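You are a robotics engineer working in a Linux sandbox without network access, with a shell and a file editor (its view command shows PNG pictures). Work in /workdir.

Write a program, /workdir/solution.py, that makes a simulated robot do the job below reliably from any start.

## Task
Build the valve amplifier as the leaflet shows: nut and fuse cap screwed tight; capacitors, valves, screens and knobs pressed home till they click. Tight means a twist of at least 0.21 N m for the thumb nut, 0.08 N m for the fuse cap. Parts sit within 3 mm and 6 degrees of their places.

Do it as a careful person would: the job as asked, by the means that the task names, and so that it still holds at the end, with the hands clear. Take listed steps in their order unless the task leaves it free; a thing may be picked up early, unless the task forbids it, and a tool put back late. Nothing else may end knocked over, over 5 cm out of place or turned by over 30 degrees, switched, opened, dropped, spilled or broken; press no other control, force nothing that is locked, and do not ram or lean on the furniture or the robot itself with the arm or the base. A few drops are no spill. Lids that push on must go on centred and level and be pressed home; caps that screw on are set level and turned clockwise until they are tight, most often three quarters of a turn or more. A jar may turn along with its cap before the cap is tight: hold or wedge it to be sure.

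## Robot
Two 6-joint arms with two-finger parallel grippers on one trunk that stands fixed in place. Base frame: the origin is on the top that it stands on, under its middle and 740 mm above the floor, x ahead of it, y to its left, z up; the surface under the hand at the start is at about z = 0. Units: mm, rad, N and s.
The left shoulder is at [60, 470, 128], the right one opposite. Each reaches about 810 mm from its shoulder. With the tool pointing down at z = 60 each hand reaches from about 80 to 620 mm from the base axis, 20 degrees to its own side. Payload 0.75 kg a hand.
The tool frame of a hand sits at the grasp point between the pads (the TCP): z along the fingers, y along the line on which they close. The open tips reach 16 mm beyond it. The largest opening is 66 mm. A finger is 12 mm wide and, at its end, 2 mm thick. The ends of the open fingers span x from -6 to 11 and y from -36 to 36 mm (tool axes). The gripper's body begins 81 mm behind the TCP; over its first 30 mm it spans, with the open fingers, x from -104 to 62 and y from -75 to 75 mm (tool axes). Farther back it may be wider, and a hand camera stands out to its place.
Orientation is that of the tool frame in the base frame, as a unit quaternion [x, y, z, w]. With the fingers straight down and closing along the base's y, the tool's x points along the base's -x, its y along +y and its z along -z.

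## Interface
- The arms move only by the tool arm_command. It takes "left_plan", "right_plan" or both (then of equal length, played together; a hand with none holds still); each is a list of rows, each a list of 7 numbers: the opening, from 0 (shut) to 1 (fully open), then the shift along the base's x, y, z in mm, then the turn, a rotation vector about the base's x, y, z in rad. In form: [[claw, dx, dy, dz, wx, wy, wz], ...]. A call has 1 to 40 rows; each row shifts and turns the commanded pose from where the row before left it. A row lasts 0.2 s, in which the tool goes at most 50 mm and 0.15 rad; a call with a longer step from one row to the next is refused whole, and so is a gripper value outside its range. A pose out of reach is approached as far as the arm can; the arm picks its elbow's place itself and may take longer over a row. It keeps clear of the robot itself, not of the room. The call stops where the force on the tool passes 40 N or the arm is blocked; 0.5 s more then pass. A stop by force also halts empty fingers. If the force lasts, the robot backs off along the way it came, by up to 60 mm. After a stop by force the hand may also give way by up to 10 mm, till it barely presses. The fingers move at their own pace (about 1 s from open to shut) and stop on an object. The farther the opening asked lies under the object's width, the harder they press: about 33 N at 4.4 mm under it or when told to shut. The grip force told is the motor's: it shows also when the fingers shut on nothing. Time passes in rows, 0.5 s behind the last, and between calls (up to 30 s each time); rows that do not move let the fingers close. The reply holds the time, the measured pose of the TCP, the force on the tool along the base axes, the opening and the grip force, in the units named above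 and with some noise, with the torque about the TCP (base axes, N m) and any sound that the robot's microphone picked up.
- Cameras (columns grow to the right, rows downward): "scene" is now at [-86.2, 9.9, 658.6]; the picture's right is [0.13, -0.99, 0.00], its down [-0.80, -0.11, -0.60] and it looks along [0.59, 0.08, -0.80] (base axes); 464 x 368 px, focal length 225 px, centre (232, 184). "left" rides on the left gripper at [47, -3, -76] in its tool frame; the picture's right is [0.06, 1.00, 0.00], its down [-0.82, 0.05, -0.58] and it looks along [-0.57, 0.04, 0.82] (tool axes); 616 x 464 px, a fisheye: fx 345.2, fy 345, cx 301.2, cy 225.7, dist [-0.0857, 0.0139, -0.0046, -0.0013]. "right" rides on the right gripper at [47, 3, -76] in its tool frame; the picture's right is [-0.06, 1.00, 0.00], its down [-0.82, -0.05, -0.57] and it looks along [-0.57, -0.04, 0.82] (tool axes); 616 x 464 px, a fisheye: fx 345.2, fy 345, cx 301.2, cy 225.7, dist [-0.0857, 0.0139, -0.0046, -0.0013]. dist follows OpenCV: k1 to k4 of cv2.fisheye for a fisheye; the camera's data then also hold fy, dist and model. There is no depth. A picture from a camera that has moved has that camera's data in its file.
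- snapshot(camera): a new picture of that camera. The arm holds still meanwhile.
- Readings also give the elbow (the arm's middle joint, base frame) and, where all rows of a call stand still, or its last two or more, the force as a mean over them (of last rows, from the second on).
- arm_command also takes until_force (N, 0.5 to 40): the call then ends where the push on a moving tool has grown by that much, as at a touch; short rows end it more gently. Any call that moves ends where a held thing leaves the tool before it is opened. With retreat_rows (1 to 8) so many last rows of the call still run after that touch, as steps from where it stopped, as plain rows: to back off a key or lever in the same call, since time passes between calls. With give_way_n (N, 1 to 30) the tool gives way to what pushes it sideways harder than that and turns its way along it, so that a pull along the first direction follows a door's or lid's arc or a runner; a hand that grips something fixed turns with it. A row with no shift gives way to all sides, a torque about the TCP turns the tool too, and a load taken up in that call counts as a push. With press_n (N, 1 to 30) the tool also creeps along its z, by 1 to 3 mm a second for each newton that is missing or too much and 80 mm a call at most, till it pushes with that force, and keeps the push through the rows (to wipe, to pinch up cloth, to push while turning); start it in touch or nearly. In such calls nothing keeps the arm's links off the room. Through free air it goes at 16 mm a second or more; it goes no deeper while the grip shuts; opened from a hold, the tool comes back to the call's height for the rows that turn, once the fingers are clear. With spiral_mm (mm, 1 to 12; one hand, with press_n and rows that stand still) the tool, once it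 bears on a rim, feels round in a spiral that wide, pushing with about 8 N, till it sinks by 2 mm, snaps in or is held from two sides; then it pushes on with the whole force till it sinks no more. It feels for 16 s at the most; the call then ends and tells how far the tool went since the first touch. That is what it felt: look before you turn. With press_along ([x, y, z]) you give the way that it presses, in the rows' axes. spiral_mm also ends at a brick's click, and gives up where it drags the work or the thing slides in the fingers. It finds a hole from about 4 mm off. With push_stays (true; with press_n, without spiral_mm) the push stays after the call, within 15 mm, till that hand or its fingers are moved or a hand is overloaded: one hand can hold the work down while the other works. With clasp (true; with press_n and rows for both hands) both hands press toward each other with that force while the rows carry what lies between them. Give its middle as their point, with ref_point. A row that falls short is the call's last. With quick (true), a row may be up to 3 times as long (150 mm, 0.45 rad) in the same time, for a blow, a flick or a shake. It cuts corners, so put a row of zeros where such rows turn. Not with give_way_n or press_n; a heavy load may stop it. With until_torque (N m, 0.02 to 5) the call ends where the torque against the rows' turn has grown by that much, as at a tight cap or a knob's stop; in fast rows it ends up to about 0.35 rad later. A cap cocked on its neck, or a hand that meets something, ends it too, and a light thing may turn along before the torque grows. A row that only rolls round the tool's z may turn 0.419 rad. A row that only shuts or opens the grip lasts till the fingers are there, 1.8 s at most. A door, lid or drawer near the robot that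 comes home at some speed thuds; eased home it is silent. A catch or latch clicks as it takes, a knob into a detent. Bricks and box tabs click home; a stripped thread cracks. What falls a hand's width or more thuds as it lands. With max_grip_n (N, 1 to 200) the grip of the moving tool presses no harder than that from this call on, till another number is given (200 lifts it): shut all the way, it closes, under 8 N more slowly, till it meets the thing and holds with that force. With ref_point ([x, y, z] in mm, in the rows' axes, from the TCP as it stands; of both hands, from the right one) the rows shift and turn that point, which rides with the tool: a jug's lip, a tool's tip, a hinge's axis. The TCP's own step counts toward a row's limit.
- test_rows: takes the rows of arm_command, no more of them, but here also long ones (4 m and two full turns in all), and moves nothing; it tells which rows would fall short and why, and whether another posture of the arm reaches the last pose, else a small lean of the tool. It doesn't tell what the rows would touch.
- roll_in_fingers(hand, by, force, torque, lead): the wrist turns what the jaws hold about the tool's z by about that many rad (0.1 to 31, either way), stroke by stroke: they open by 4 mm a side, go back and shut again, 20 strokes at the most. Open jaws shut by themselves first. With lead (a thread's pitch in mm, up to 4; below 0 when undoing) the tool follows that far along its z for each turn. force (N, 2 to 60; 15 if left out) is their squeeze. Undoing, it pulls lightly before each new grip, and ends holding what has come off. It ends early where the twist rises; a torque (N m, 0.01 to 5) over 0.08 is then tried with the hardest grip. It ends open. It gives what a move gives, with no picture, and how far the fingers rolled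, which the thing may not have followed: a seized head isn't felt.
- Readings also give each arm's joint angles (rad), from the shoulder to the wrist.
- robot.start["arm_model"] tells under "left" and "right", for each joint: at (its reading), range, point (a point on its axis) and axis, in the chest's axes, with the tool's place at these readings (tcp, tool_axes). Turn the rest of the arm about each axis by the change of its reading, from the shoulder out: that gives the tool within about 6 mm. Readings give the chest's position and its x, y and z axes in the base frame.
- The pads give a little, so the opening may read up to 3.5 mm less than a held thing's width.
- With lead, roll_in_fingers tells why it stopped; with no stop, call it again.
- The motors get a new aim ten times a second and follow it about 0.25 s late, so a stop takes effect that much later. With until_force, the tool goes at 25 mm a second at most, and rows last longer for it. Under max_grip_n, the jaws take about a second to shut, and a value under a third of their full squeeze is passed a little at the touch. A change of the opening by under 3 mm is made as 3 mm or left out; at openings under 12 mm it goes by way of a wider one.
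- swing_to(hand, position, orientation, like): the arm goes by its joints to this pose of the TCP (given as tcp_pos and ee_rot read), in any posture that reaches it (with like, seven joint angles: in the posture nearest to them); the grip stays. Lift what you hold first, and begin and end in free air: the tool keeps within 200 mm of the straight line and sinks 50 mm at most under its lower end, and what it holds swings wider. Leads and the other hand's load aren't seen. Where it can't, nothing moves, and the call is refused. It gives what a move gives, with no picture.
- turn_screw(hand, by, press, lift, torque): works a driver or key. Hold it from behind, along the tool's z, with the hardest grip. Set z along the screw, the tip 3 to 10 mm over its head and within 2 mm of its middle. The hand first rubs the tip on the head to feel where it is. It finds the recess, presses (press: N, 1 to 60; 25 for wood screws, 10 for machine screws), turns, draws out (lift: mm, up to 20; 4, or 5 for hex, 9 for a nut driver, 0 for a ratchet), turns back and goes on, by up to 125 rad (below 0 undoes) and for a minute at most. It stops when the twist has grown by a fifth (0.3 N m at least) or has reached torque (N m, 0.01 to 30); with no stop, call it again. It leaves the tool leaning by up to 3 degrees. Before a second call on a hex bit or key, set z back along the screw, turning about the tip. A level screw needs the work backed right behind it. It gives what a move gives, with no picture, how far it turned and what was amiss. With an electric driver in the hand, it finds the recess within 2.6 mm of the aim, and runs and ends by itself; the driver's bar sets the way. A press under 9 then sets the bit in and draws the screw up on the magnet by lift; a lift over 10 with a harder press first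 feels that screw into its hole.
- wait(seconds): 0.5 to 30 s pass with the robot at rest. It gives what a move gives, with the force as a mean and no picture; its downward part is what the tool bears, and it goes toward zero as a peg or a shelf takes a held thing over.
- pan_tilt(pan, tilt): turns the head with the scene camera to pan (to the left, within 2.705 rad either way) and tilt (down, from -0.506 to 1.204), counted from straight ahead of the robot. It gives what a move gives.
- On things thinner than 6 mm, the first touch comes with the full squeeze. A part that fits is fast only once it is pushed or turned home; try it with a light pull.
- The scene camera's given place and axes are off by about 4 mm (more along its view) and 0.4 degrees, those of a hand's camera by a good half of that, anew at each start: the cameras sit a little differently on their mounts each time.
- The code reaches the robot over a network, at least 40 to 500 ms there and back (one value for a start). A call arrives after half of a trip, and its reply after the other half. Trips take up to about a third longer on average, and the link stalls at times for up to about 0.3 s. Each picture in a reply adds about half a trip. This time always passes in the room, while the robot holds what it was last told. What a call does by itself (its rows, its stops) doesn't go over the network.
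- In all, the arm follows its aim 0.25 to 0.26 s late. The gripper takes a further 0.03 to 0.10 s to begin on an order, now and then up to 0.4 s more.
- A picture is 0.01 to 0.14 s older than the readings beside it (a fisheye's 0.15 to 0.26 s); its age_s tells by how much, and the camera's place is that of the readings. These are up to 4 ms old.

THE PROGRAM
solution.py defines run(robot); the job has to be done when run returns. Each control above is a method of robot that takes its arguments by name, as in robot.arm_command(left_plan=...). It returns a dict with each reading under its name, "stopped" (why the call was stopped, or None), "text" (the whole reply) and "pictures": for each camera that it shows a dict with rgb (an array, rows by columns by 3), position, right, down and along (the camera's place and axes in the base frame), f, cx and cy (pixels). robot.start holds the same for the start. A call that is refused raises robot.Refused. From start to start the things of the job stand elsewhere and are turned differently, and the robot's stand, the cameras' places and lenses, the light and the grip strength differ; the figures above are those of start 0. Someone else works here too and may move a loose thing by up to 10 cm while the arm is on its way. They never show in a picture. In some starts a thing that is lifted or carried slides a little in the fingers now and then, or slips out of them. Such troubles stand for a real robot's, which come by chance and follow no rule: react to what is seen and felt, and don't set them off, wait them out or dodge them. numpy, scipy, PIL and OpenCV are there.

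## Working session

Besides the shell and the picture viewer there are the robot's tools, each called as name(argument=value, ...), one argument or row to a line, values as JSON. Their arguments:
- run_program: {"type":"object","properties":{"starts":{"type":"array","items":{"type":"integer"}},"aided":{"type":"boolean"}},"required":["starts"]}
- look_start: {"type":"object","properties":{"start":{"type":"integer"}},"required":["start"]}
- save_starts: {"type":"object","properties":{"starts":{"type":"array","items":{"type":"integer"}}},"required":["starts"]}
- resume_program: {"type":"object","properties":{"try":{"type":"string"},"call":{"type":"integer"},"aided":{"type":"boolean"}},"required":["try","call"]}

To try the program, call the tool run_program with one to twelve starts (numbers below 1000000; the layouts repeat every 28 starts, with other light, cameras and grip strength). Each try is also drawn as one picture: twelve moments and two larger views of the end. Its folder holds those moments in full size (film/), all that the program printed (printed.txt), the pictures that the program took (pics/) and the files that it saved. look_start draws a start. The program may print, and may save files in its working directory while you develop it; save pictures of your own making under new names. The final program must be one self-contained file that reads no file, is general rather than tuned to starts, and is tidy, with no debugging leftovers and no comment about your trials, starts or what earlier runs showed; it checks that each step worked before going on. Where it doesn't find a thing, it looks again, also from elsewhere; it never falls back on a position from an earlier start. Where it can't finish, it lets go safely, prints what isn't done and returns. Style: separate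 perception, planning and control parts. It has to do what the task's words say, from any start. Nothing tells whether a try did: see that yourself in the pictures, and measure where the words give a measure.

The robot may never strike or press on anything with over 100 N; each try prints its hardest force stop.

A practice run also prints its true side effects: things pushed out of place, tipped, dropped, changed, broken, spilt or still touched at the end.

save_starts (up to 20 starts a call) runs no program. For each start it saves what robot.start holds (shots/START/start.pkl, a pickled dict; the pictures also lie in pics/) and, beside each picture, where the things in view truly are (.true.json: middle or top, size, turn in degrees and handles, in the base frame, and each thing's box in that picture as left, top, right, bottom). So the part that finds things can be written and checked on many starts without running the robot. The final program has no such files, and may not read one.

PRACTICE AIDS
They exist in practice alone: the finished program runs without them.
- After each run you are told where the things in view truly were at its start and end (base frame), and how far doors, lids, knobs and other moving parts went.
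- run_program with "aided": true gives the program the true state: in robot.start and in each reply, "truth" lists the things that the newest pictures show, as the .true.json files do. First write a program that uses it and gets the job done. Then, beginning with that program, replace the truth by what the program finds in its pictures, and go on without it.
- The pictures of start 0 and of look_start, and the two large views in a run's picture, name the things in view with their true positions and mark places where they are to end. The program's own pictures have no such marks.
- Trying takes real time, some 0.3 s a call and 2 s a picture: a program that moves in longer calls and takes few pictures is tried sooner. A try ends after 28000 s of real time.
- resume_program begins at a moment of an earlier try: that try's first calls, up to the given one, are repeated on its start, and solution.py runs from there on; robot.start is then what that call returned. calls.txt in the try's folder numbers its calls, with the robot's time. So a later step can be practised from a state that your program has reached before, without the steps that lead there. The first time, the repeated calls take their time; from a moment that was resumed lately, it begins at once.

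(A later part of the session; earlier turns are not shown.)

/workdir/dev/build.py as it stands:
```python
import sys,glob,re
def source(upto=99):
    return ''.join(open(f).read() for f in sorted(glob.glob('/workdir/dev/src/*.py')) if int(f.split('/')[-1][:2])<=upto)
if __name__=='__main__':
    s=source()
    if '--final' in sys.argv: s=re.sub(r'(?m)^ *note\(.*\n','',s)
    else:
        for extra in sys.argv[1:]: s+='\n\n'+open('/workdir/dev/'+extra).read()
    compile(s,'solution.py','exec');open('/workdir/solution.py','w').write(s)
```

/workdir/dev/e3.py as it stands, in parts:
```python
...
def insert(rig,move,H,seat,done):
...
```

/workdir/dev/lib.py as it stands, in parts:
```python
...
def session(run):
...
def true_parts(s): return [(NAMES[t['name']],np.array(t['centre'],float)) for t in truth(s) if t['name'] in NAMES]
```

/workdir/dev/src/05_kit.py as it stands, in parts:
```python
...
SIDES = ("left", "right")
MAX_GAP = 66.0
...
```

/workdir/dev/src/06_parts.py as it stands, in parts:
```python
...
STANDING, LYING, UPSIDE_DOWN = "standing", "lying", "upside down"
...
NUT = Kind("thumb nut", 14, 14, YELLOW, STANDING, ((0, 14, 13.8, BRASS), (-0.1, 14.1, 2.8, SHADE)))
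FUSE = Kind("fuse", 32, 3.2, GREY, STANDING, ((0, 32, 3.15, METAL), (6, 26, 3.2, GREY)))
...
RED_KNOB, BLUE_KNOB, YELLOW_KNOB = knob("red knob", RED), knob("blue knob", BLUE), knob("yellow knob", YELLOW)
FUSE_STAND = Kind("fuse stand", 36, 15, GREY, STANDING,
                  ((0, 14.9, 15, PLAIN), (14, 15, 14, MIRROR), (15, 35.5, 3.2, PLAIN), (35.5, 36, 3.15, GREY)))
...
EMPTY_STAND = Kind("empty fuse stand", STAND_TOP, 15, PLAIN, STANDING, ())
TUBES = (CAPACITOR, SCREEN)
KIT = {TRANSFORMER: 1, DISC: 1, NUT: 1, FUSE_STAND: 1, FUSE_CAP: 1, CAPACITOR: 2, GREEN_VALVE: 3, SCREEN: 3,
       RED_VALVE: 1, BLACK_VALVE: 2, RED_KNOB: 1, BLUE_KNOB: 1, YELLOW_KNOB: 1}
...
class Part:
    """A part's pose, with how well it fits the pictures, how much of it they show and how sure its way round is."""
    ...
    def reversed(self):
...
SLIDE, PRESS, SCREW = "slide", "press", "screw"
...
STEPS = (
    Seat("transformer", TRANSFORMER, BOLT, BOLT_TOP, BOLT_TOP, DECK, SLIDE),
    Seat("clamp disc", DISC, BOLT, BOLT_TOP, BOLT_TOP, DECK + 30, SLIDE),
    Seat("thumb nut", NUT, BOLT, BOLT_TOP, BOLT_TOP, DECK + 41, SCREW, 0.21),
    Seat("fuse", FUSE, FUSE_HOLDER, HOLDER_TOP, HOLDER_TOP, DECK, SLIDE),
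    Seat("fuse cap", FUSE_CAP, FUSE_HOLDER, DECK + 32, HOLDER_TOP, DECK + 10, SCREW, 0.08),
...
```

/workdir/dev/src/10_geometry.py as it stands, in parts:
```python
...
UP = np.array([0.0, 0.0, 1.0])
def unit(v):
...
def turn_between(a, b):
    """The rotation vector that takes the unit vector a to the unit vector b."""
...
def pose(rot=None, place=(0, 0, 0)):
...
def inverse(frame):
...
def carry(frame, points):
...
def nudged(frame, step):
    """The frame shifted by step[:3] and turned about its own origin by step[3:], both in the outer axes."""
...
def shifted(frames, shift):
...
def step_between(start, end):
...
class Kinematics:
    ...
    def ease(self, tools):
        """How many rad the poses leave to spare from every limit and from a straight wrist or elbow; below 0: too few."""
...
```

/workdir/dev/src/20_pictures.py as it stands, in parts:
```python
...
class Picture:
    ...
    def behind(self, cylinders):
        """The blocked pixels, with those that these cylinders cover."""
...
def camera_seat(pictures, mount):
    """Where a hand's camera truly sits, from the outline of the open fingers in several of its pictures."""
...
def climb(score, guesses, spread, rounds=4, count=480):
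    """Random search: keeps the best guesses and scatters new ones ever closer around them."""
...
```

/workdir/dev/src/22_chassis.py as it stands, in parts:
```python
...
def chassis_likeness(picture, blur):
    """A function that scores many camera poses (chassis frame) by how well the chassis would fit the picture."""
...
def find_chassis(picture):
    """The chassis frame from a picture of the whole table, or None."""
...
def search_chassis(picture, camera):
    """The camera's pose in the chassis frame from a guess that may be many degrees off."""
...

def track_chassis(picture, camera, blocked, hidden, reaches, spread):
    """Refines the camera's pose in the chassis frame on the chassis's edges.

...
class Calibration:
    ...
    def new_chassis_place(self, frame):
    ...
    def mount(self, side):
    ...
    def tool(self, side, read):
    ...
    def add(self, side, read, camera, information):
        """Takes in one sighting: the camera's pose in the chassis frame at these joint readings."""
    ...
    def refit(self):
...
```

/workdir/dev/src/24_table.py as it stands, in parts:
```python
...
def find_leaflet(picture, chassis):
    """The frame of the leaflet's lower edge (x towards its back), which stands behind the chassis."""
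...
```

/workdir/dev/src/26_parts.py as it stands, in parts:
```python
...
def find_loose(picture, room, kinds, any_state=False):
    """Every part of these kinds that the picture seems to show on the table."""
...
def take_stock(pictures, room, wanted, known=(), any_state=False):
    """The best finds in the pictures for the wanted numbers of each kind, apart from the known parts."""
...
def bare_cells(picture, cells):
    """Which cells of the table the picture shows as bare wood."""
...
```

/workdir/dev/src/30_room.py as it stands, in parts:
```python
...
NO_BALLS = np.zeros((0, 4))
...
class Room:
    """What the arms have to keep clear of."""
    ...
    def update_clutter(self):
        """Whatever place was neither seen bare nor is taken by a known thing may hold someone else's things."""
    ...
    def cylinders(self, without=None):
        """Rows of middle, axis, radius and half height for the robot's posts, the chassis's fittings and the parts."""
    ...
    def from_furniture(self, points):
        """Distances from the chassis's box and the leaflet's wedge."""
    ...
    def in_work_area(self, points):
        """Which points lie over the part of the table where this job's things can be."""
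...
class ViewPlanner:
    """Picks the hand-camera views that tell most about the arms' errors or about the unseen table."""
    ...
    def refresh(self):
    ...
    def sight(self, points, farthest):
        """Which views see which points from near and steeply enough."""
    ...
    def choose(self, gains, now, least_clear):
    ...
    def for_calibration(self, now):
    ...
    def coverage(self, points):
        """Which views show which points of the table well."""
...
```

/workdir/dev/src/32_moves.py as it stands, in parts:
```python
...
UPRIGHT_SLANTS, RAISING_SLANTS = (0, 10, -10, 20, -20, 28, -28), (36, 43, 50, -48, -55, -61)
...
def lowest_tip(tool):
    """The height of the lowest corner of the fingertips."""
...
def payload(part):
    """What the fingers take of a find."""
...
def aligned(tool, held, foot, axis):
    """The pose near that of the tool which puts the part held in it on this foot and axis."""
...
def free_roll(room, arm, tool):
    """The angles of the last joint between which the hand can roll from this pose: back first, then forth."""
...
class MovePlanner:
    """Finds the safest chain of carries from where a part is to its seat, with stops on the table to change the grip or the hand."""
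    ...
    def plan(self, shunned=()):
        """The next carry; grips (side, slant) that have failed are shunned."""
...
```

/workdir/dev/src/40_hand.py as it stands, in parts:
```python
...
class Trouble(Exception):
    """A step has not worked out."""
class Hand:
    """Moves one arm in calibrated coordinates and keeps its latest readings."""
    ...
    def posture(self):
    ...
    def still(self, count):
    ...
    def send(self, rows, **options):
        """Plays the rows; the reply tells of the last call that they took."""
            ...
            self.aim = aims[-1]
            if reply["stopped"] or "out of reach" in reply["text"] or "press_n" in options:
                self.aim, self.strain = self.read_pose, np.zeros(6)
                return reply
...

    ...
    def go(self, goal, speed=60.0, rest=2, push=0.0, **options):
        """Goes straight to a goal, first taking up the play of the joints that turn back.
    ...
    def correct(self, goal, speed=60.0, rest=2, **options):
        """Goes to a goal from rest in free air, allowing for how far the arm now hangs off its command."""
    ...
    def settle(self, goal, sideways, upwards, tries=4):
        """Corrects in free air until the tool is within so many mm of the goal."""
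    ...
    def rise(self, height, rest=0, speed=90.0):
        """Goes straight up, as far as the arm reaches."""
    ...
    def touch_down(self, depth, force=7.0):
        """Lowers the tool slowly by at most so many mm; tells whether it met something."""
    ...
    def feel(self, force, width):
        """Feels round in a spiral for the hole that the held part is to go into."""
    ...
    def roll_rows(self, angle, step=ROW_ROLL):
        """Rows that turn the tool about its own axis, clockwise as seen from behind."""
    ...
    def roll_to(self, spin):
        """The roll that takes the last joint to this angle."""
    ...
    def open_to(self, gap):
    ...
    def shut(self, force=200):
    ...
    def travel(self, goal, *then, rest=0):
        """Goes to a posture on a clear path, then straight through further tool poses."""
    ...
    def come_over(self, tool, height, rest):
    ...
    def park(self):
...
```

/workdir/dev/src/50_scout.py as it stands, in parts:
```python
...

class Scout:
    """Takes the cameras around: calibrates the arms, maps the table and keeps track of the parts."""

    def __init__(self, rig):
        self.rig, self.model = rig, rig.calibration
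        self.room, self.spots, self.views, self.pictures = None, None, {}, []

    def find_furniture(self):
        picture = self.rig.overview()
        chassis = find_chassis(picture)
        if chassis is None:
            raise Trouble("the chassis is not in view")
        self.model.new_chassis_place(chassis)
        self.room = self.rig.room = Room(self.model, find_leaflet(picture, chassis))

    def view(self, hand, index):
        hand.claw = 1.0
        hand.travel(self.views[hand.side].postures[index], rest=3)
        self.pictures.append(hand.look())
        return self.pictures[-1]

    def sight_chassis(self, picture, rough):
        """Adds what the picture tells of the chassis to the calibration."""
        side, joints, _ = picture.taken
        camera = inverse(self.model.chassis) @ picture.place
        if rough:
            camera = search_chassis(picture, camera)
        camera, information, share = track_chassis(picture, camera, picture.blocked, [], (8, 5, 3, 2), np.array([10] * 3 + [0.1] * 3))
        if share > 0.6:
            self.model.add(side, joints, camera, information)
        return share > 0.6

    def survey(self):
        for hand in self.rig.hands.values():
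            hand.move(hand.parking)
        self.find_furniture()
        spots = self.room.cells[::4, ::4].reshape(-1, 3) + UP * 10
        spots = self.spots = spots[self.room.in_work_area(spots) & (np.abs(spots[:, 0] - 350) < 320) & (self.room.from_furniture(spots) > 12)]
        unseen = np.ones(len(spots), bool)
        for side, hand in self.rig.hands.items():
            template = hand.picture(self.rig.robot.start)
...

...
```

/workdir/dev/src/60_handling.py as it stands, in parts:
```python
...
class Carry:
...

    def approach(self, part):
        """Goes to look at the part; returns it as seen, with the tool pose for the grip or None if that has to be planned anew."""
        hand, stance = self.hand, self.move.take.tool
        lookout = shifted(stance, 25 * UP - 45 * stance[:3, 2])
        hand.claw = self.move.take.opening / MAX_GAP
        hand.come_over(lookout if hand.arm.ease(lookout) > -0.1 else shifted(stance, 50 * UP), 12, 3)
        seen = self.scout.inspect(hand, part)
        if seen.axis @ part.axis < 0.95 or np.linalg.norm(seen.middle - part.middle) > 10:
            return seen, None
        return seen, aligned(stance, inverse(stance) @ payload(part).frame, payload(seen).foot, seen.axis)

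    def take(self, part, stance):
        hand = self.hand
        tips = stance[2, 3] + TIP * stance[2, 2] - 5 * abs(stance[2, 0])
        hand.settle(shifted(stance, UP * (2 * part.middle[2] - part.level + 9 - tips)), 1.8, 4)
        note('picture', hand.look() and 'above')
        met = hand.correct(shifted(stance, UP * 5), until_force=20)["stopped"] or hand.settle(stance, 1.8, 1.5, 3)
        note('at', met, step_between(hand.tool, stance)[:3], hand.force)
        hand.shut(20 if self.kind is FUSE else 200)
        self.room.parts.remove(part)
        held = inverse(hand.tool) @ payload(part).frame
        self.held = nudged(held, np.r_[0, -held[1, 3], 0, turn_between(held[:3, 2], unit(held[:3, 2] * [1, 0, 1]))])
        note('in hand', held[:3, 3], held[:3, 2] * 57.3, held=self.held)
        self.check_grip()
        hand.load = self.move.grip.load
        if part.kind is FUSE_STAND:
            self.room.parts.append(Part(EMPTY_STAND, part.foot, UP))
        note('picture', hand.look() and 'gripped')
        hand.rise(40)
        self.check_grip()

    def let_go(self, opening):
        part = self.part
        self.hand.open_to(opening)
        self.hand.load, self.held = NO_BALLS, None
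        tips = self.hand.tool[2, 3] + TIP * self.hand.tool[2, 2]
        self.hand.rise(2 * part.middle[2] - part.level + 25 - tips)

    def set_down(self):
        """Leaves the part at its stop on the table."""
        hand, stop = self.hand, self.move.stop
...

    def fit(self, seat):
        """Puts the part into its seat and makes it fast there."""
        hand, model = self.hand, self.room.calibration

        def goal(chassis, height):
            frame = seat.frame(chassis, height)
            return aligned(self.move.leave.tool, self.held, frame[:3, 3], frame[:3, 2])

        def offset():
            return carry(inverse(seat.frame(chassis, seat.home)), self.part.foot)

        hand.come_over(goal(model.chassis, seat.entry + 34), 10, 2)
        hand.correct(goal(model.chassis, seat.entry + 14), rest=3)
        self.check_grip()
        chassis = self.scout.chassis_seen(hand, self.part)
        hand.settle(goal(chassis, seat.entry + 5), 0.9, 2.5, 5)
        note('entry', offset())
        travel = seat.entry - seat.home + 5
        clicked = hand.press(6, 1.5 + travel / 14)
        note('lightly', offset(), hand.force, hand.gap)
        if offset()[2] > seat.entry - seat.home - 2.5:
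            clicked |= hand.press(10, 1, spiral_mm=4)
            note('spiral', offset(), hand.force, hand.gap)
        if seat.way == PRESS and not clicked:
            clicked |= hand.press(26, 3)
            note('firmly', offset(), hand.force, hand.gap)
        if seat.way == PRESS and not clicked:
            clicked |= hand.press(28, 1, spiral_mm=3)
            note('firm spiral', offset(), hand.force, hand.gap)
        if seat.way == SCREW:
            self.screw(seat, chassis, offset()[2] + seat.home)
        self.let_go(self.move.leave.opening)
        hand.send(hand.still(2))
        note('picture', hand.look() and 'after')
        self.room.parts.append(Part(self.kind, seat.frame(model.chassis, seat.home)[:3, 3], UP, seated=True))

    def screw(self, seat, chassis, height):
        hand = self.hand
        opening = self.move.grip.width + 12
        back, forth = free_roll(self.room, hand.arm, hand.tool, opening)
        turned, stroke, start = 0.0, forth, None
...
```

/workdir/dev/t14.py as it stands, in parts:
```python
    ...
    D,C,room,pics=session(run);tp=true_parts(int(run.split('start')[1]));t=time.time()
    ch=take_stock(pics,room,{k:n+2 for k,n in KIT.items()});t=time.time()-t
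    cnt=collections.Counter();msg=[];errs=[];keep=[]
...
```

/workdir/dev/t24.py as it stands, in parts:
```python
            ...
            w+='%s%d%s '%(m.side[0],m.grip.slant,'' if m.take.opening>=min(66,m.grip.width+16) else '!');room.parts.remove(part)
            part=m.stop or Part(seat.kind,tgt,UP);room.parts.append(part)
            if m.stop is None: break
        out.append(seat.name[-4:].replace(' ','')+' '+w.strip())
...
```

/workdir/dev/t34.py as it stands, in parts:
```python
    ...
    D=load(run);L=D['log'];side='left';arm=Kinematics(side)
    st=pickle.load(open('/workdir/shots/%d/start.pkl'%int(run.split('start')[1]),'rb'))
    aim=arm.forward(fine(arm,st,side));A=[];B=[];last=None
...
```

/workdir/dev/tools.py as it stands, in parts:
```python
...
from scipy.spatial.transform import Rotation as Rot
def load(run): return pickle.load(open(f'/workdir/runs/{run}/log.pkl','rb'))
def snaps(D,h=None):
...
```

```bash
cd /workdir/dev; cat > ed.py <<'E'
def sub(f,a,b,cnt=1):
    s=open('/workdir/dev/src/'+f).read();assert a in s,(f,a);open('/workdir/dev/src/'+f,'w').write(s.replace(a,b,cnt))
def between(f,a,b,new):
    s=open('/workdir/dev/src/'+f).read();i=s.index(a);j=s.index(b,i) if b else len(s);open('/workdir/dev/src/'+f,'w').write(s[:i]+new+s[j:])
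E
python3 - <<'E'
from ed import *
sub('40_hand.py','''            if reply["stopped"] or "out of reach" in reply["text"] or "press_n" in options:
''','''            if "row's line" in reply["text"]:
                way = unit(step_between(aims[0], aims[-1])[:3])
                self.aim = shifted(self.aim, way * (step_between(self.aim, self.read_pose)[:3] @ way))
                return reply
            if reply["stopped"] or "out of reach" in reply["text"] or "press_n" in options:
''')

sub('22_chassis.py','''def track_chassis(''','''def slide_chassis(picture, camera):
    """The camera's pose in the chassis frame, if the chassis may have slid on the table since the guess was made."""
    likeness = chassis_likeness(picture, 3.0)

    def moved(guesses):
        rots = Rotation.from_rotvec(guesses[:, 2:] * UP).as_matrix()
        return rots @ camera[:3, :3], camera[:3, 3] + guesses * [1, 1, 0]

    spread = np.array([16.0, 16.0, 0.09])
    best, _ = climb(lambda guesses: likeness(*moved(guesses)), np.random.default_rng(0).normal(size=(4000, 3)) * spread, 0.25 * spread)
    return pose(*(value[0] for value in moved(best[None])))


def track_chassis(''')

between('50_scout.py','''class Scout''',None,'''class Scout:
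    """Takes the cameras around: calibrates the arms, maps the table and keeps track of the parts."""

    def __init__(self, rig):
        self.rig, self.model = rig, rig.calibration
        self.room, self.spots, self.views = None, None, {}

    def find_furniture(self):
        picture = self.rig.overview()
        chassis = find_chassis(picture)
        if chassis is None:
            raise Trouble("the chassis is not in view")
        self.model.new_chassis_place(chassis)
        self.room = self.rig.room = Room(self.model, find_leaflet(picture, chassis))

    def view(self, hand, index):
        hand.claw = 1.0
        hand.travel(self.views[hand.side].postures[index], rest=3)
        return hand.look()

    def sight_chassis(self, picture, rough):
        """Adds what the picture tells of the chassis to the calibration."""
        side, joints, _ = picture.taken
        camera = inverse(self.model.chassis) @ picture.place
        if rough:
            camera = search_chassis(picture, camera)
        camera, information, share = track_chassis(picture, camera, picture.blocked, [], (8, 5, 3, 2), np.array([10] * 3 + [0.1] * 3))
        if share > 0.6:
            self.model.add(side, joints, camera, information)
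        return share > 0.6

    def survey(self):
        for hand in self.rig.hands.values():
            hand.move(hand.parking)
        self.find_furniture()
        spots = self.room.cells[::4, ::4].reshape(-1, 3) + UP * 10
        spots = self.spots = spots[self.room.in_work_area(spots) & (np.abs(spots[:, 0] - 350) < 320) & (self.room.from_furniture(spots) > 12)]
        unseen, pictures = np.ones(len(spots), bool), []
        for side, hand in self.rig.hands.items():
            template = hand.picture(self.rig.robot.start)
            views = self.views[side] = ViewPlanner(self.room, side, template)
            cover, first, sighted = views.coverage(spots), len(pictures), 0
            while sighted < 6:
                index = views.for_calibration(hand.posture)
                if index is None or len(pictures) - first > 14:
                    raise Trouble(f"the {side} hand's camera does not make out the chassis")
                pictures.append(self.view(hand, index))
                sighted += self.sight_chassis(pictures[-1], sighted < 3)
                unseen &= ~cover[index] | (sighted < 3)
            own = (spots[:, 1] > self.model.chassis[1, 3] - 40) | (side == "right")
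            for _ in range(10):
                gains = cover[:, unseen & own].sum(1)
                index = views.choose(gains * (gains >= 6), hand.posture, 35)
                if index is None:
                    break
                pictures.append(self.view(hand, index))
                self.sight_chassis(pictures[-1], False)
                unseen &= ~cover[index]
            hand.park()
            seat = camera_seat(pictures[first:], self.model.mounts[side])
            if seat is not None:
                self.model.mounts[side] = seat
            for _ in range(3):
                self.model.refit()
        for picture in pictures:
            self.rig.place(picture)
        self.book(take_stock(pictures, self.room, KIT), pictures)

    def book(self, parts, pictures):
        self.room.parts += parts
        for picture in pictures:
            self.room.bare |= bare_cells(picture, self.room.cells)
        self.room.update_clutter()

    def sweep(self, near, radius):
        """New pictures of the table around a place."""
        spots = self.spots[np.linalg.norm(self.spots - near, axis=1) < radius]
        unseen, pictures = np.ones(len(spots), bool), []
        for side in sorted(SIDES, key=lambda side: np.linalg.norm(self.model.arms[side].shoulder - near)):
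            views = self.views[side]
            views.refresh()
            cover = views.coverage(spots)
            for _ in range(10):
                gains = cover[:, unseen].sum(1)
                index = views.choose(gains * (gains >= 6), self.rig.hands[side].posture, 35)
                if index is None:
                    break
                pictures.append(self.view(self.rig.use(side), index))
                unseen &= ~cover[index]
        return pictures

    def search(self, kind, near):
        """Looks for a part that is not where it was: around that place first, then all over the table."""
        for radius in (150, 2000):
            pictures = self.sweep(near, radius)
            found = take_stock(pictures, self.room, {kind: 1}, self.room.parts, any_state=kind is not FUSE_STAND)
            note('search', kind.name, radius, [(f.middle, f.state, round(f.fit, 2)) for f in found])
            self.book(found, pictures)
            if found:
                return

    def inspect(self, hand, part):
        """Fits a part anew in a picture from where the hand stands, and books it so."""
        picture = hand.look()
        seen = refit(picture, part, 8, 2000)
        if part.state == LYING:
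            seen.way_round += part.way_round
            seen = seen if seen.way_round >= 0 else seen.reversed()
        elif part.kind.usually == LYING:
            seen = max(seen, refit(picture, part.reversed(), 8, 2000), key=lambda fit: fit.fit)
        note('look', part.kind.name, seen.state, 'fit', float(seen.fit), 'view', seen.view, 'way', float(part.way_round), float(seen.way_round), 'moved', seen.middle - part.middle, 'turn', math.degrees(math.acos(np.clip(seen.axis @ part.axis, -1, 1))))
        self.room.parts.remove(part)
        if seen.fit < 0.17:
            raise Trouble(f"the {part.kind.name} is not where it was")
        self.room.parts.append(seen)
        return seen

    def look_at_end(self, side, tube):
        """Looks along a lying capacitor or screen, to tell which way round it lies."""
        views, hand = self.views[side], self.rig.use(side)
        views.refresh()
        rays = views.cameras[:, :3, 3] - tube.middle
        gains = np.maximum(np.abs(unit(rays) @ tube.axis) - 0.4, 0) / np.linalg.norm(rays, axis=1) * views.sight(tube.core, 330).all(1)
        index = views.choose(gains ** 2, hand.posture, 35)
        if index is None:
            return tube
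        hand.claw = 1.0
        hand.travel(views.postures[index], rest=3)
        return self.inspect(hand, tube)

    def chassis_seen(self, picture, held):
        """The chassis frame as a hand's camera sees it from close by, past the part in the fingers."""
        side, joints, _ = picture.taken
        guess = inverse(self.model.chassis) @ picture.place
        blocked = picture.behind([row for part in (*self.room.parts, *self.room.seated, held) for row in part.cylinders()])
        hidden = ["BOLT"] * bool(self.room.filled)
        for rough in (False, True):
            camera, information, share = track_chassis(picture, slide_chassis(picture, guess) if rough else guess, blocked, hidden,
                                                       (8, 5, 3, 2), np.array([2.0] * 3 + [0.008] * 3))
            note('track', float(share), 'shift', (picture.place @ inverse(camera) @ inverse(self.model.chassis) @ np.r_[held.foot, 1])[:3] - held.foot)
            if share > 0.6:
                self.model.new_chassis_place(picture.place @ inverse(camera))
                self.model.add(side, joints, camera, information)
                self.rig.place(picture)
                return picture.place @ inverse(camera)
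        raise Trouble("the chassis is not where it was")
''')

between('60_handling.py','''    def approach''',None,'''    def approach(self, part):
        """Goes to look at the part; returns it as seen, with the tool pose for the grip or None if that has to be planned anew."""
        hand, stance = self.hand, self.move.take.tool
        lookout = shifted(stance, 25 * UP - 45 * stance[:3, 2] + 20 * stance[:3, 0] * (self.move.grip.slant in UPRIGHT_SLANTS))
        hand.claw = self.move.take.opening / MAX_GAP
        hand.come_over(lookout if hand.arm.ease(lookout) > -0.1 else shifted(stance, 50 * UP), 12, 3)
        seen = self.scout.inspect(hand, part)
        if seen.axis @ part.axis < 0.95 or np.linalg.norm(seen.middle - part.middle) > 10:
            return seen, None
        return seen, aligned(stance, inverse(stance) @ payload(part).frame, payload(seen).foot, seen.axis)

    def take(self, part, stance):
        hand = self.hand
        hand.settle(shifted(stance, UP * (part.top + 9 - lowest_tip(stance))), 1.8, 4)
        met = hand.correct(shifted(stance, UP * 6), until_force=20)["stopped"] or hand.correct(stance, 30)["stopped"]
        note('at', met, step_between(hand.tool, stance)[:3], hand.force)
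        miss = step_between(hand.tool, stance)
        if not met and (np.hypot(*miss[:2]) > 1.8 or miss[2] < -1.5):
            hand.correct(stance, 30)
            note('at', met, step_between(hand.tool, stance)[:3], hand.force)
        hand.shut(20 if self.kind is FUSE else 200)
        self.room.parts.remove(part)
        held = inverse(hand.tool) @ payload(part).frame
        self.held = nudged(held, np.r_[0, -held[1, 3], 0, turn_between(held[:3, 2], unit(held[:3, 2] * [1, 0, 1]))])
        note('in hand', held[:3, 3], held[:3, 2] * 57.3, held=self.held, kind=self.kind.name)
        self.check_grip()
        hand.load = self.move.grip.load
        if part.kind is FUSE_STAND:
            self.room.parts.append(Part(EMPTY_STAND, part.foot, UP))
            hand.rise(22, speed=20)
        hand.rise(45)
        self.check_grip()

    def let_go(self, opening):
        top = self.part.top
        self.hand.open_to(opening)
        self.hand.load, self.held = NO_BALLS, None
        self.hand.rise(top + 28 - self.hand.tips)

    def set_down(self):
        """Leaves the part at its stop on the table."""
        hand, stop = self.hand, self.move.stop
        goal = aligned(self.move.leave.tool, self.held, stop.foot, stop.axis)
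        hand.come_over(shifted(goal, UP * 25), 20, 2)
        self.check_grip()
        hand.settle(shifted(goal, UP * 14), 4, 4)
        note('picture', hand.look() and 'put')
        met = hand.touch_down(36)
        note('touch', met, 'z off', hand.tool[2, 3] - goal[2, 3], hand.force)
        self.check_grip()
        left = Part(self.kind, np.r_[self.part.foot[:2], stop.foot[2]], stop.axis, way_round=1.0)
        self.let_go(self.move.leave.opening)
        self.room.parts.append(left)

    def fit(self, seat):
        """Puts the part into its seat and makes it fast there."""
        hand, model = self.hand, self.room.calibration
        chassis = model.chassis

        def goal(height, aside=(0, 0)):
            frame = seat.frame(chassis, height)
            return aligned(self.move.leave.tool, self.held, frame[:3, 3] + [*aside, 0], frame[:3, 2])

        def offset():
            return carry(inverse(seat.frame(chassis, 0)), self.part.foot)

        def tilt():
            return 57.3 * (self.part.axis @ chassis[:3, :3])[:2]

        hand.come_over(goal(seat.clear + 34), 10, 2)
        hand.correct(goal(seat.clear + 16), rest=3)
        self.check_grip()
        chassis = self.scout.chassis_seen(hand.look(), self.part)
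        if seat.clear > seat.entry:
            hand.settle(goal(seat.clear + 6), 1.2, 3)
            hand.correct(goal(seat.entry + 9), 40, until_force=20)
            note('over', offset(), hand.force)
        sunk = seat.entry - 2.5
        for attempt, aside in enumerate(((0, 0), (0, 0), (0.9, 0.5), (-0.9, 0.5), (0, -1.0))):
            hand.settle(goal(seat.entry + 4, aside), 0.7, 2, 5)
            before = offset()
            hand.correct(goal(seat.entry - 7, aside), 12)
            note('peck', attempt, before, '->', offset() - UP * seat.entry, tilt(), hand.force, hand.gap)
            if offset()[2] < sunk:
                break
            hand.go(goal(seat.entry + 8))
        else:
            hand.settle(goal(seat.entry + 4), 0.7, 2, 5)
            hand.feel(9, 4)
            note('spiral', offset() - UP * seat.entry, tilt(), hand.force, hand.gap)
        if seat.way != SCREW:
            reply = hand.go(goal(seat.home - 2), 25)
            note('down', offset() - UP * seat.home, tilt(), hand.force, hand.gap)
        if seat.way == PRESS:
            for force in (8, 14, 20, 26, 32):
                if "click" in reply["text"]:
                    break
                reply = hand.go(goal(seat.home), 25, 3, force)
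                note('push', force, offset() - UP * seat.home, tilt(), hand.force, hand.gap)
                if reply["stopped"]:
                    break
            hand.go(goal(offset()[2]))
        if seat.way == SCREW:
            hand.go(goal(offset()[2]), push=3)
            self.screw(seat, chassis)
        self.let_go(self.move.leave.opening)
        hand.send(hand.still(2))
        note('picture', hand.look() and 'after')
        self.room.filled.append(seat)

    def screw(self, seat, chassis):
        hand = self.hand
        back, forth = free_roll(self.room, hand.arm, hand.tool)
        grip = 200 if self.kind is NUT else VARIANT('cap grip', (16, 200, 200))
        low = VARIANT('low', (0.06, 0.1))
        turned, height = 0.0, self.part.foot[2]

        def offset():
            return carry(inverse(seat.frame(chassis, 0)), self.part.foot)

        note('roll range', float(back), float(forth), 'twist', float(hand.twist))
        for index in range(16):
            for _ in range(4):
                before = hand.posture[5]
                if hand.roll_to(forth) < 0.3:
                    break
                reply = hand.send(hand.roll_rows(hand.roll_to(forth) - 0.25, 0.3), until_torque=low)
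                turned += abs(hand.posture[5] - before)
                note('rolled', float(turned), 'twist', float(hand.twist), hand.force, offset(), hand.gap)
                self.check_grip()
                if not reply["stopped"]:
                    break
                reached = 0
                for torque in (0.1, 0.15, 0.2, 0.25, 0.3, 0.4):
                    if hand.roll_to(forth) < 0.05:
                        break
                    before = hand.posture[5]
                    reply = hand.send(hand.roll_rows(0.24, 0.02), until_torque=torque)
                    turned += abs(hand.posture[5] - before)
                    note('slow', torque, 'by %.3f' % abs(hand.posture[5] - before), 'twist', float(hand.twist), hand.force, offset(), hand.gap)
                    if not reply["stopped"]:
                        break
                    reached = torque
                if reached > seat.torque:
                    note('TIGHT', reached, float(turned))
                    return
                if np.hypot(*offset()[:2]) > 3:
                    break
            if np.hypot(*offset()[:2]) > 8:
                raise Trouble("the hand has wandered")
            hand.claw = (self.move.grip.width + 12) / MAX_GAP
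            hand.send(hand.still(1) + hand.roll_rows(hand.roll_to(back)) + hand.still(2))
            frame = seat.frame(chassis, max(height - turned / (2 * math.pi), seat.home))
            hand.settle(aligned(hand.tool, inverse(self.move.grip.tool), frame[:3, 3], frame[:3, 2]), 1.2, 2.5)
            note('picture', hand.look() and 'stroke')
            hand.shut(grip)
            self.held = inverse(hand.tool) @ frame
            note('regrip', hand.gap, float(hand.twist), self.held[:3, 3])
            self.check_grip()
        note('NOT TIGHT')
''')

between('70_build.py','''    def fit''',None,'''    def fit(self, seat):
        room, kind = self.rig.room, FUSE_STAND if seat.kind is FUSE else seat.kind
        near, shunned, troubles, spare = seat.frame(room.calibration.chassis, 0)[:3, 3], [], 0, None
        needed = sum(step.kind is seat.kind for step in STEPS[STEPS.index(seat):])
        for _ in range(14):
            carrying = None
            try:
                if sum(part.kind is kind for part in room.parts) < needed:
                    self.scout.search(kind, near)
                loose = [part for part in room.parts if part.kind is kind]
                if not loose:
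                    note('NONE TO BE SEEN')
                    break
                part = min(loose, key=lambda part: np.linalg.norm(part.middle - near))
                near = part.middle
                move = MovePlanner(room, part, seat).plan(shunned)
                if move is None:
                    raise Trouble(f"no hand gets at the {seat.kind.name}")
                note('plan', move.side, move.grip.slant, float(move.cost), part.middle, part.axis, '->', move.stop and (move.stop.middle, move.stop.state))
                carrying = Carry(self.scout, move)
                part, stance = carrying.approach(part)
                if part.state == LYING and part.way_round < 0.35 and part.kind in TUBES and spare is None:
                    spare = self.scout.look_at_end(move.side, part)
                    continue
                if stance is None:
                    continue
                carrying.take(part, stance)
                if move.stop is None:
                    return carrying.fit(seat)
                carrying.set_down()
                near = move.stop.middle
            except Trouble as trouble:
                note('TROUBLE', trouble)
                troubles += 1
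                if carrying and carrying.held is not None:
                    note('picture', carrying.hand.look() and 'trouble')
                    carrying.let_go(move.take.opening)
                if troubles > 2:
                    break
        note('GIVEN UP', seat.name)

    def build(self):
        self.scout.survey()
        note('stock', len(self.rig.room.parts))
        for seat in STEPS:
            note('=====', seat.name)
            self.fit(seat)
        for hand in self.rig.hands.values():
            hand.park()


def run(robot):
    Builder(robot).build()
''')
E
cat > dbg.py <<'E'
import pickle, time, traceback, random, resource
LOG=[];_call=Rig.call;_look=Hand.look;_build=Builder.build;STATE={};RIG=[]
QUIET=('_tcp_pos','_ee_rot','_ft_force','_moment','_finger_gap','_grasp_force','_joint angles','_elbow','chest ','head pan','joints allow','mean force','stops so far')
def VARIANT(name,options):
    v=random.SystemRandom().choice(options);note('variant',name,v);return v
def save():
    rig=RIG[0];room=rig.room
    pickle.dump(dict(log=LOG,cal=rig.calibration.__dict__|{'arms':None},leaflet=room.leaflet if room else None,bare=room.bare if room else None),open('log.pkl','wb'))
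def note(*a,**k):
    STATE.update(k)
    if a[0]=='=====': STATE['step']=a[1];save()
    if a[0]=='picture':
        if a[1]: LOG[-1]['tag']=a[1]+' '+STATE.get('step','')
        return
    if a[0] in('look','track'): LOG[-1]['tag']=a[0]+' '+STATE.get('step','')
    t=[e['o']['t'] for e in LOG[-5:] if 't' in e['o']]
    open('notes.txt','a').write('[%d %.0fs] '%(len(LOG),t[-1] if t else 0)+' '.join(str(x) if not isinstance(x,float) else '%.2f'%x for x in a).replace('array','')+'\n')
    if a[0] in('GIVEN UP','CRASH'): print(*a)
def call(self,control,**a):
    r=_call(self,control,**a)
    a={k:np.array(v,np.float32) if 'plan' in k else v for k,v in a.items()}
    extra=' | '.join(l for l in r['text'].split('\n') if l.strip() and not any(k in l for k in QUIET) and not l.startswith('t:') and not l.startswith('truth'))
    LOG.append(dict(kind=control,args=a,o={k:v for k,v in r.items() if k not in('pictures','text','truth') and 'chest' not in k and 'elbow' not in k},tool={h:x.tool for h,x in self.hands.items()},text=extra if control!='snapshot' else '',tag='',chassis=self.calibration.chassis if self.calibration.chassis_places else None,state=dict(STATE)))
    if control!='snapshot' and (extra or r['stopped']): note('   ',(extra or r['stopped'])[:150])
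    if control=='snapshot':
        LOG[-1]['data']={k:v for k,v in r['pictures'][a['camera']].items() if k!='rgb'}
        if 'truth' in r: LOG[-1]['truth']=[(t['name'],t['centre'],t.get('tilt'),t.get('foot_top_z')) for t in r['truth']]
        if self.room: LOG[-1].update(parts=[(p.kind.name,p.foot,p.axis) for p in self.room.parts],filled=[s.name for s in self.room.filled])
    return r
def look(self):
    p=_look(self);LOG[-1].update(place=p.place,side=self.side,gap=self.gap,joints=self.joints,mount=self.model.mount(self.side));return p
def build(self):
    RIG.append(self.rig)
    try: _build(self)
    except Exception: print(traceback.format_exc());note('CRASH')
    note('END','cpu',time.process_time(),'MB',resource.getrusage(resource.RUSAGE_SELF).ru_maxrss//1024);save()
Rig.call=call;Hand.look=look;Builder.build=build
np.set_printoptions(precision=1,suppress=True,linewidth=170)
E
python3 - <<'E'
s=open('/workdir/dev/tools.py').read()
s=s.replace("def load(run): return pickle.load(open(f'/workdir/runs/{run}/log.pkl','rb'))","""import glob
class Lazy(dict):
    def __missing__(self,k):
        if k=='rgb': return cv2.imread(self['file'])[...,::-1].copy()
        raise KeyError(k)
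def load(run):
    D=pickle.load(open(f'/workdir/runs/{run}/log.pkl','rb'))
    fs=sorted(glob.glob(f'/workdir/runs/{run}/pics/*.png'),key=lambda f:int(f.split('/')[-1].split('_')[0]))[3:]
    for e,f in zip([e for e in D['log'] if e['kind']=='snapshot' and 'data' in e],fs):
        if 'rgb' not in e['data']: e['data']=Lazy(e['data'],file=f)
    return D""")
open('/workdir/dev/tools.py','w').write(s)
s=open('/workdir/dev/t33.py').read().replace("if pl:","if pl is not None:");open('/workdir/dev/t33.py','w').write(s)
s=open('/workdir/dev/t24.py').read()
s=s.replace("""            part=m.stop or Part(seat.kind,tgt,UP);room.parts.append(part)
            if m.stop is None: break""","""            if m.stop is None: room.filled.append(seat);break
            part=m.stop;room.parts.append(part)""")
open('/workdir/dev/t24.py','w').write(s)
E
export OMP_NUM_THREADS=1; (/usr/bin/time -v python3 t14.py 0 > o0.txt 2>&1 &  python3 t14.py 1 > o1.txt 2>&1; wait); grep -h -e start -e Maxim -e Error o0.txt o1.txt | cut -c1-400
```

```text
008_start12 22s err 4.1/5.6 valve screen fit 0.34 err 3.3 way 1.67
009_start1 20s err 2.5/4.5 black valve fit 0.52 err 2.1 way 0.59; extra yellow knob 0.47 [ 606. -240.]; extra valve screen 0.28 [531. -99.]; MISSING thumb nut
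009_start22 26s err 3.2/6.3 green valve fit 0.40 err 6.3 way 2.11
009_start18 21s err 1.2/2.0 
009_start27 18s err 4.1/8.7 black valve fit 0.33 err 3.4 way 0.13; extra valve screen 0.28 [525. -56.]; extra valve screen 0.16 [521.  -7.]
009_start19 12s err 5.1/6.9 
```

```bash
cd /workdir/dev; cat o0.txt | head; export OMP_NUM_THREADS=1; python3 - <<'E'
from lib import *
D,C,room,pics=session('009_start1');print([c for k,c in true_parts(1) if k is NUT])
for p in pics:
    for f in find_loose(p,room,[NUT,YELLOW_KNOB]): print(p.index,f.kind.name,f.middle,round(f.fit,2),round(f.view,2))
E
```

```text
bash: line 593: /usr/bin/time: No such file or directory
[array([ 610., -238.,    7.])]
36 thumb nut [ 612.18 -243.88    7.  ] 0.72 0.76
36 yellow knob [ 605.97 -236.94    9.75] 0.68 0.93
38 thumb nut [ 350.86 -289.05    7.  ] 0.26 1.0
38 yellow knob [ 357.02 -286.48    9.75] 0.92 1.0
42 thumb nut [ 365.45 -291.7     7.  ] 0.37 0.96
42 yellow knob [ 356.41 -286.44    9.75] 0.86 1.0
44 thumb nut [ 360.59 -284.54    7.  ] 0.39 1.0
44 yellow knob [ 358.72 -286.08    9.75] 0.82 1.0
46 thumb nut [ 612.17 -237.41    7.  ] 0.73 0.93
46 yellow knob [ 606.28 -240.25    9.75] 0.63 1.0
48 thumb nut [ 611.12 -235.97    7.  ] 0.7 1.0
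48 yellow knob [ 607.76 -241.46    9.75] 0.65 1.0
```

```bash
cd /workdir/dev; export OMP_NUM_THREADS=1; sed -i 's/ch=take_stock(pics,room,{k:n+2 for k,n in KIT.items()})/ch=take_stock(pics,room,KIT)/' t14.py; echo 'import resource;print("MB",resource.getrusage(0).ru_maxrss//1024)' >> t14.py; (python3 t14.py 0 > o0.txt 2>&1 &  python3 t14.py 1 > o1.txt 2>&1; wait); cat o0.txt o1.txt | cut -c1-300;  (python3 t24.py 0 > t24_0.txt 2>&1 &  python3 t24.py 1 > t24_1.txt 2>&1; wait); cat t24_0.txt t24_1.txt | python3 -c "
import sys,re
for l in sys.stdin:
    p=l.strip().split(' | ');print(p[0][:14],[x for x in p if 'NONE' in x or 'Error' in x or (re.search(r'(\d+):',x) and int(re.search(r'(\d+):',x)[1])>45)], 'carries',len(re.findall(r'[ :][lr]-?\d',l)))"
```

```text
008_start0 15s err 2.7/5.5 black valve fit 0.50 err 5.5 way 0.00; black valve fit 0.49 err 4.6 way 0.69
008_start25 19s err 1.5/2.1 
009_start15 17s err 2.6/4.0 
009_start9 16s err 3.0/6.2 black valve fit 0.44 err 6.2 way 0.69
009_start23 15s err 6.2/8.0 
009_start2 16s err 2.2/4.6 
009_start7 19s err 7.8/12.8 valve screen fit 0.72 err 11.3 way 0.05; valve screen fit 0.68 err 12.8 way 0.06; capacitor fit 0.60 err 10.1 way 0.11; red valve fit 0.40 err 10.2 way 3.57
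MB 189
008_start12 15s err 4.1/5.6 valve screen fit 0.34 err 3.3 way 1.67
009_start1 16s err 2.5/4.5 black valve fit 0.52 err 2.1 way 0.59
009_start22 19s err 3.2/6.3 green valve fit 0.40 err 6.3 way 2.11
009_start18 18s err 1.2/2.0 
009_start27 19s err 4.1/8.7 black valve fit 0.33 err 3.4 way 0.13
009_start19 14s err 5.1/6.9 
MB 187
start0 13s rme [] carries 34
start25 13s rm [] carries 34
start15 15s rm ['nV3 49:r-128! r-48 l0'] carries 35
start9 16s rme [] carries 34
start23 14s rm [] carries 32
start2 14s rme [] carries 33
start7 16s rme [] carries 36
start12 13s rm [] carries 33
start1 10s rme [] carries 31
start22 20s rm ['nV4 46:r-142! r43 r0'] carries 38
start18 12s rm [] carries 30
start27 17s rm [] carries 36
start19 14s rm [] carries 34
```

```bash
cd /workdir/dev; cat > mock.py <<'E'
"""Dry run of solution.py on a kinematic mock, to catch Python errors."""
import sys,os,pickle,random
src=open('/workdir/solution.py').read();exec(compile(src,'solution.py','exec'))
sys.path.insert(0,'/workdir/dev');from tools import load
run_name=sys.argv[1];D=load(run_name);os.makedirs('/tmp/mock',exist_ok=True);os.chdir('/tmp/mock');open('notes.txt','w')
class Robot:
    class Refused(Exception): pass
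    def __init__(s):
        s.start=pickle.load(open('/workdir/shots/%d/start.pkl'%(int(run_name.split('start')[1])%28),'rb'));s.t=0;s.arms={h:Kinematics(h) for h in SIDES}
        s.q={h:np.array(s.start[h+'_joint angles'])[[0,1,3,4,5,6]] for h in SIDES};s.aim={h:s.arms[h].forward(s.q[h]) for h in SIDES};s.gap={h:66. for h in SIDES};s.width=20;s.turned=0
    def reply(s,stopped=None,text=''):
        r=dict(t=s.t,stopped=stopped,text=text,pictures=s.start['pictures'])
        for h in SIDES: r.update({h+'_joint angles':np.insert(s.q[h],2,0).round(3),h+'_tcp_pos':s.arms[h].forward(s.q[h])[:3,3],h+'_ft_force':[0,0,0],h+'_moment':[0,0,0],h+'_finger_gap':s.gap[h]})
        return r
    def snapshot(s,camera): s.t+=.4;return s.reply()
    def pan_tilt(s,pan,tilt): return s.reply()
    def wait(s,seconds): return s.reply()
    def arm_command(s,left_plan=None,right_plan=None,**o):
        text='';s.t+=.8
        for h,pl in (('left',left_plan),('right',right_plan)):
            if pl is None: continue
            assert 1<=len(pl)<=40
            for i,r in enumerate(pl):
                r=np.array(r);assert np.isfinite(r).all() and 0<=r[0]<=1 and np.linalg.norm(r[1:4])<=50
                w=np.linalg.norm(r[4:]);assert w<=.15 or (w<=.419 and not r[1:4].any() and np.linalg.norm(np.cross(unit(r[4:]),s.aim[h][:3,2]))<.01),r
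                s.aim[h]=nudged(s.aim[h],r[1:]);s.t+=.2;q=s.arms[h].solve(s.aim[h])
                if np.isnan(q).any() or (q<Kinematics.LOW).any() or (q>Kinematics.HIGH).any(): print('out of reach',h,q);text='out of reach';continue
                s.q[h]=np.clip(s.q[h],q-Hand.PLAY,q+Hand.PLAY);s.gap[h]=r[0]*66 if r[0] else s.width-1
                if o.get('until_force',99)<10 and i==4: return s.reply('force',"on the row's line")
                if 'until_torque' in o:
                    s.turned+=w
                    if s.turned>30: s.aim[h]=s.arms[h].forward(s.q[h]);return s.reply('torque','')
            if text or 'press_n' in o: s.aim[h]=s.arms[h].forward(s.q[h])
        return s.reply(None,text+(' click' if random.random()<.5 else ''))
robot=Robot();KINDS={k.name:k for k in KIT}
def survey(self):
    self.model.__dict__.update({k:v for k,v in D['cal'].items() if k!='arms'});room=self.room=self.rig.room=Room(self.model,D['leaflet'])
    for hand in self.rig.hands.values(): hand.move(hand.parking)
    room.parts=[Part(KINDS[n],f,a,fit,1,1) for n,f,a,fit,w in pickle.load(open(f'/workdir/dev/stock_{run_name}.pkl','rb'))]
    for e in D['log']:
        if 'joints' in e:
            P=Picture(e['data'],np.eye(4));P.taken=e['side'],e['joints'],e['gap'];self.rig.place(P);room.bare|=bare_cells(P,room.cells)
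    room.update_clutter();spots=room.cells[::4,::4].reshape(-1,3)+UP*10;self.spots=spots[room.in_work_area(spots)]
    for side,hand in self.rig.hands.items(): self.views[side]=ViewPlanner(room,side,hand.picture(robot.start))
Scout.survey=survey
def refit(picture,part,doubt,rays=500):
    if part.state!=UPSIDE_DOWN: robot.width=HOLDS[payload(part).kind][0];robot.turned=0
    return Part(part.kind,part.foot,part.axis,.8 if part.state!=UPSIDE_DOWN else 0,1,1)
def track_chassis(picture,camera,*a): return camera,np.eye(6)*100,1.0
if os.path.exists('/workdir/dev/mock_more.py'): exec(open('/workdir/dev/mock_more.py').read())
run(robot);print('t',robot.t)
E
python3 build.py dbg.py; OMP_NUM_THREADS=1 python3 mock.py 009_start9 2>&1 | tail -20; grep -c . /tmp/mock/notes.txt
```

```text
t 1210.0000000000678
822
[96 183s] TIGHT 0.40 30.18
[170 326s] TIGHT 0.40 30.17
[656 1210s] END cpu 37.15 MB 183
[36 60s] ===== thumb nut
[36 60s] plan right 20 18.59 [ 434.8 -274.8    7. ] [0. 0. 1.] -> (([  60., -100.,    7.]), 'standing')
[37 63s]      click
[38 66s]      click
[39 66s] look thumb nut standing fit 0.80 view 1 way 1.00 1.00 moved [0. 0. 0.] turn 0.00
[40 69s]    settled 1 [0.1 0.  0. ] [ 0.  0. -0.]
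[42 72s] at None [ 0. -0.  0.] [0. 0. 0.]
[43 74s]      click
[43 74s] in hand [-4.  -0.  20.5] [ 19.6   0.  -53.8]
[43 74s] gap 27.00 of 28
[44 75s]      click
[44 75s] gap 27.00 of 28
[45 79s]      click
[45 79s] gap 27.00 of 28
[46 81s]      click
[46 81s]    settled 1 [-0.  0.  0.] [-0.  0. -0.]
[48 83s]     on the row's line
[48 83s] touch True z off 0.24 [0. 0. 0.]
[48 83s] gap 27.00 of 28
[49 84s]      click
[50 85s] plan left 0 1.14 [ 60.1 -99.5   7. ] [0. 0. 1.] -> None
[52 94s]      click
[53 94s] look thumb nut standing fit 0.80 view 1 way 1.00 1.00 moved [0. 0. 0.] turn 0.00
[54 96s]      click
[54 96s]    settled 1 [0.1 0.  0. ] [-0. -0. -0.]
[56 100s] at None [ 0.1 -0.   0. ] [0. 0. 0.]
[57 101s]      click
[57 101s] in hand [-0.   0.1 19.5] [ -0.   -0.  -57.3]
[57 101s] gap 27.00 of 28
[58 103s] gap 27.00 of 28
[60 107s] gap 27.00 of 28
[61 108s] track 1.00 shift [0. 0. 0.]
[62 110s]    settled 1 [-0. -0.  0.] [ 0. -0.  0.]
[63 112s] peck 0 [ 0. -0. 96.] -> [ 0. -0. -7.] [0. 0.] [0. 0. 0.] 27.00
[64 114s]      click
[64 114s] variant low 0.10
[64 114s] roll range 2.69 -2.71 twist 0.00
[65 116s] rolled 2.44 twist 0.00 [0. 0. 0.] [-0.2  1.4 82.6] 27.00
[65 116s] gap 27.00 of 28
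[67 122s]      click
[67 122s]    settled 1 [-0.1  0.1 -0.2] [-0. -0. -0.]
[69 124s]      click
[69 124s] regrip 27.00 0.00 [-0.   0.1 19.7]
[69 124s] gap 27.00 of 28
[70 128s] rolled 7.57 twist 0.00 [0. 0. 0.] [-0.  -0.1 82.1] 27.00
[70 128s] gap 27.00 of 28
[71 132s]      click
[71 132s]    settled 0 [-0.1  0.  -1. ] [-0. -0.  0.]
[73 134s] regrip 27.00 0.00 [ 0.   0.1 20.5]
[73 134s] gap 27.00 of 28
[74 138s]      click
[74 138s] rolled 12.70 twist 0.00 [0. 0. 0.] [ 0.  -0.1 81.4] 27.00
[74 138s] gap 27.00 of 28
[75 142s]    settled 0 [-0.1  0.  -1.4] [-0. -0.  0.]
[77 144s] regrip 27.00 0.00 [ 0.   0.1 20.9]
[77 144s] gap 27.00 of 28
[78 148s]      click
[78 148s] rolled 17.83 twist 0.00 [0. 0. 0.] [ 0.  -0.1 81. ] 27.00
[78 148s] gap 27.00 of 28
[79 152s]    settled 0 [-0.1  0.  -1.4] [-0. -0.  0.]
```

```bash
cd /workdir/dev; python3 - <<'E'
s=open('dbg.py').read()
s=s.replace("    r=_call(self,control,**a)\n","    r=_call(self,control,**a)\n    if r.get('t',0)>1750: raise RuntimeError('too long')\n")
open('dbg.py','w').write(s)
E
python3 build.py dbg.py
free -m
```

```text
               total        used        free      shared  buff/cache   available
Mem:            3984         328        3384          13         490        3655
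Swap:              0           0           0
```

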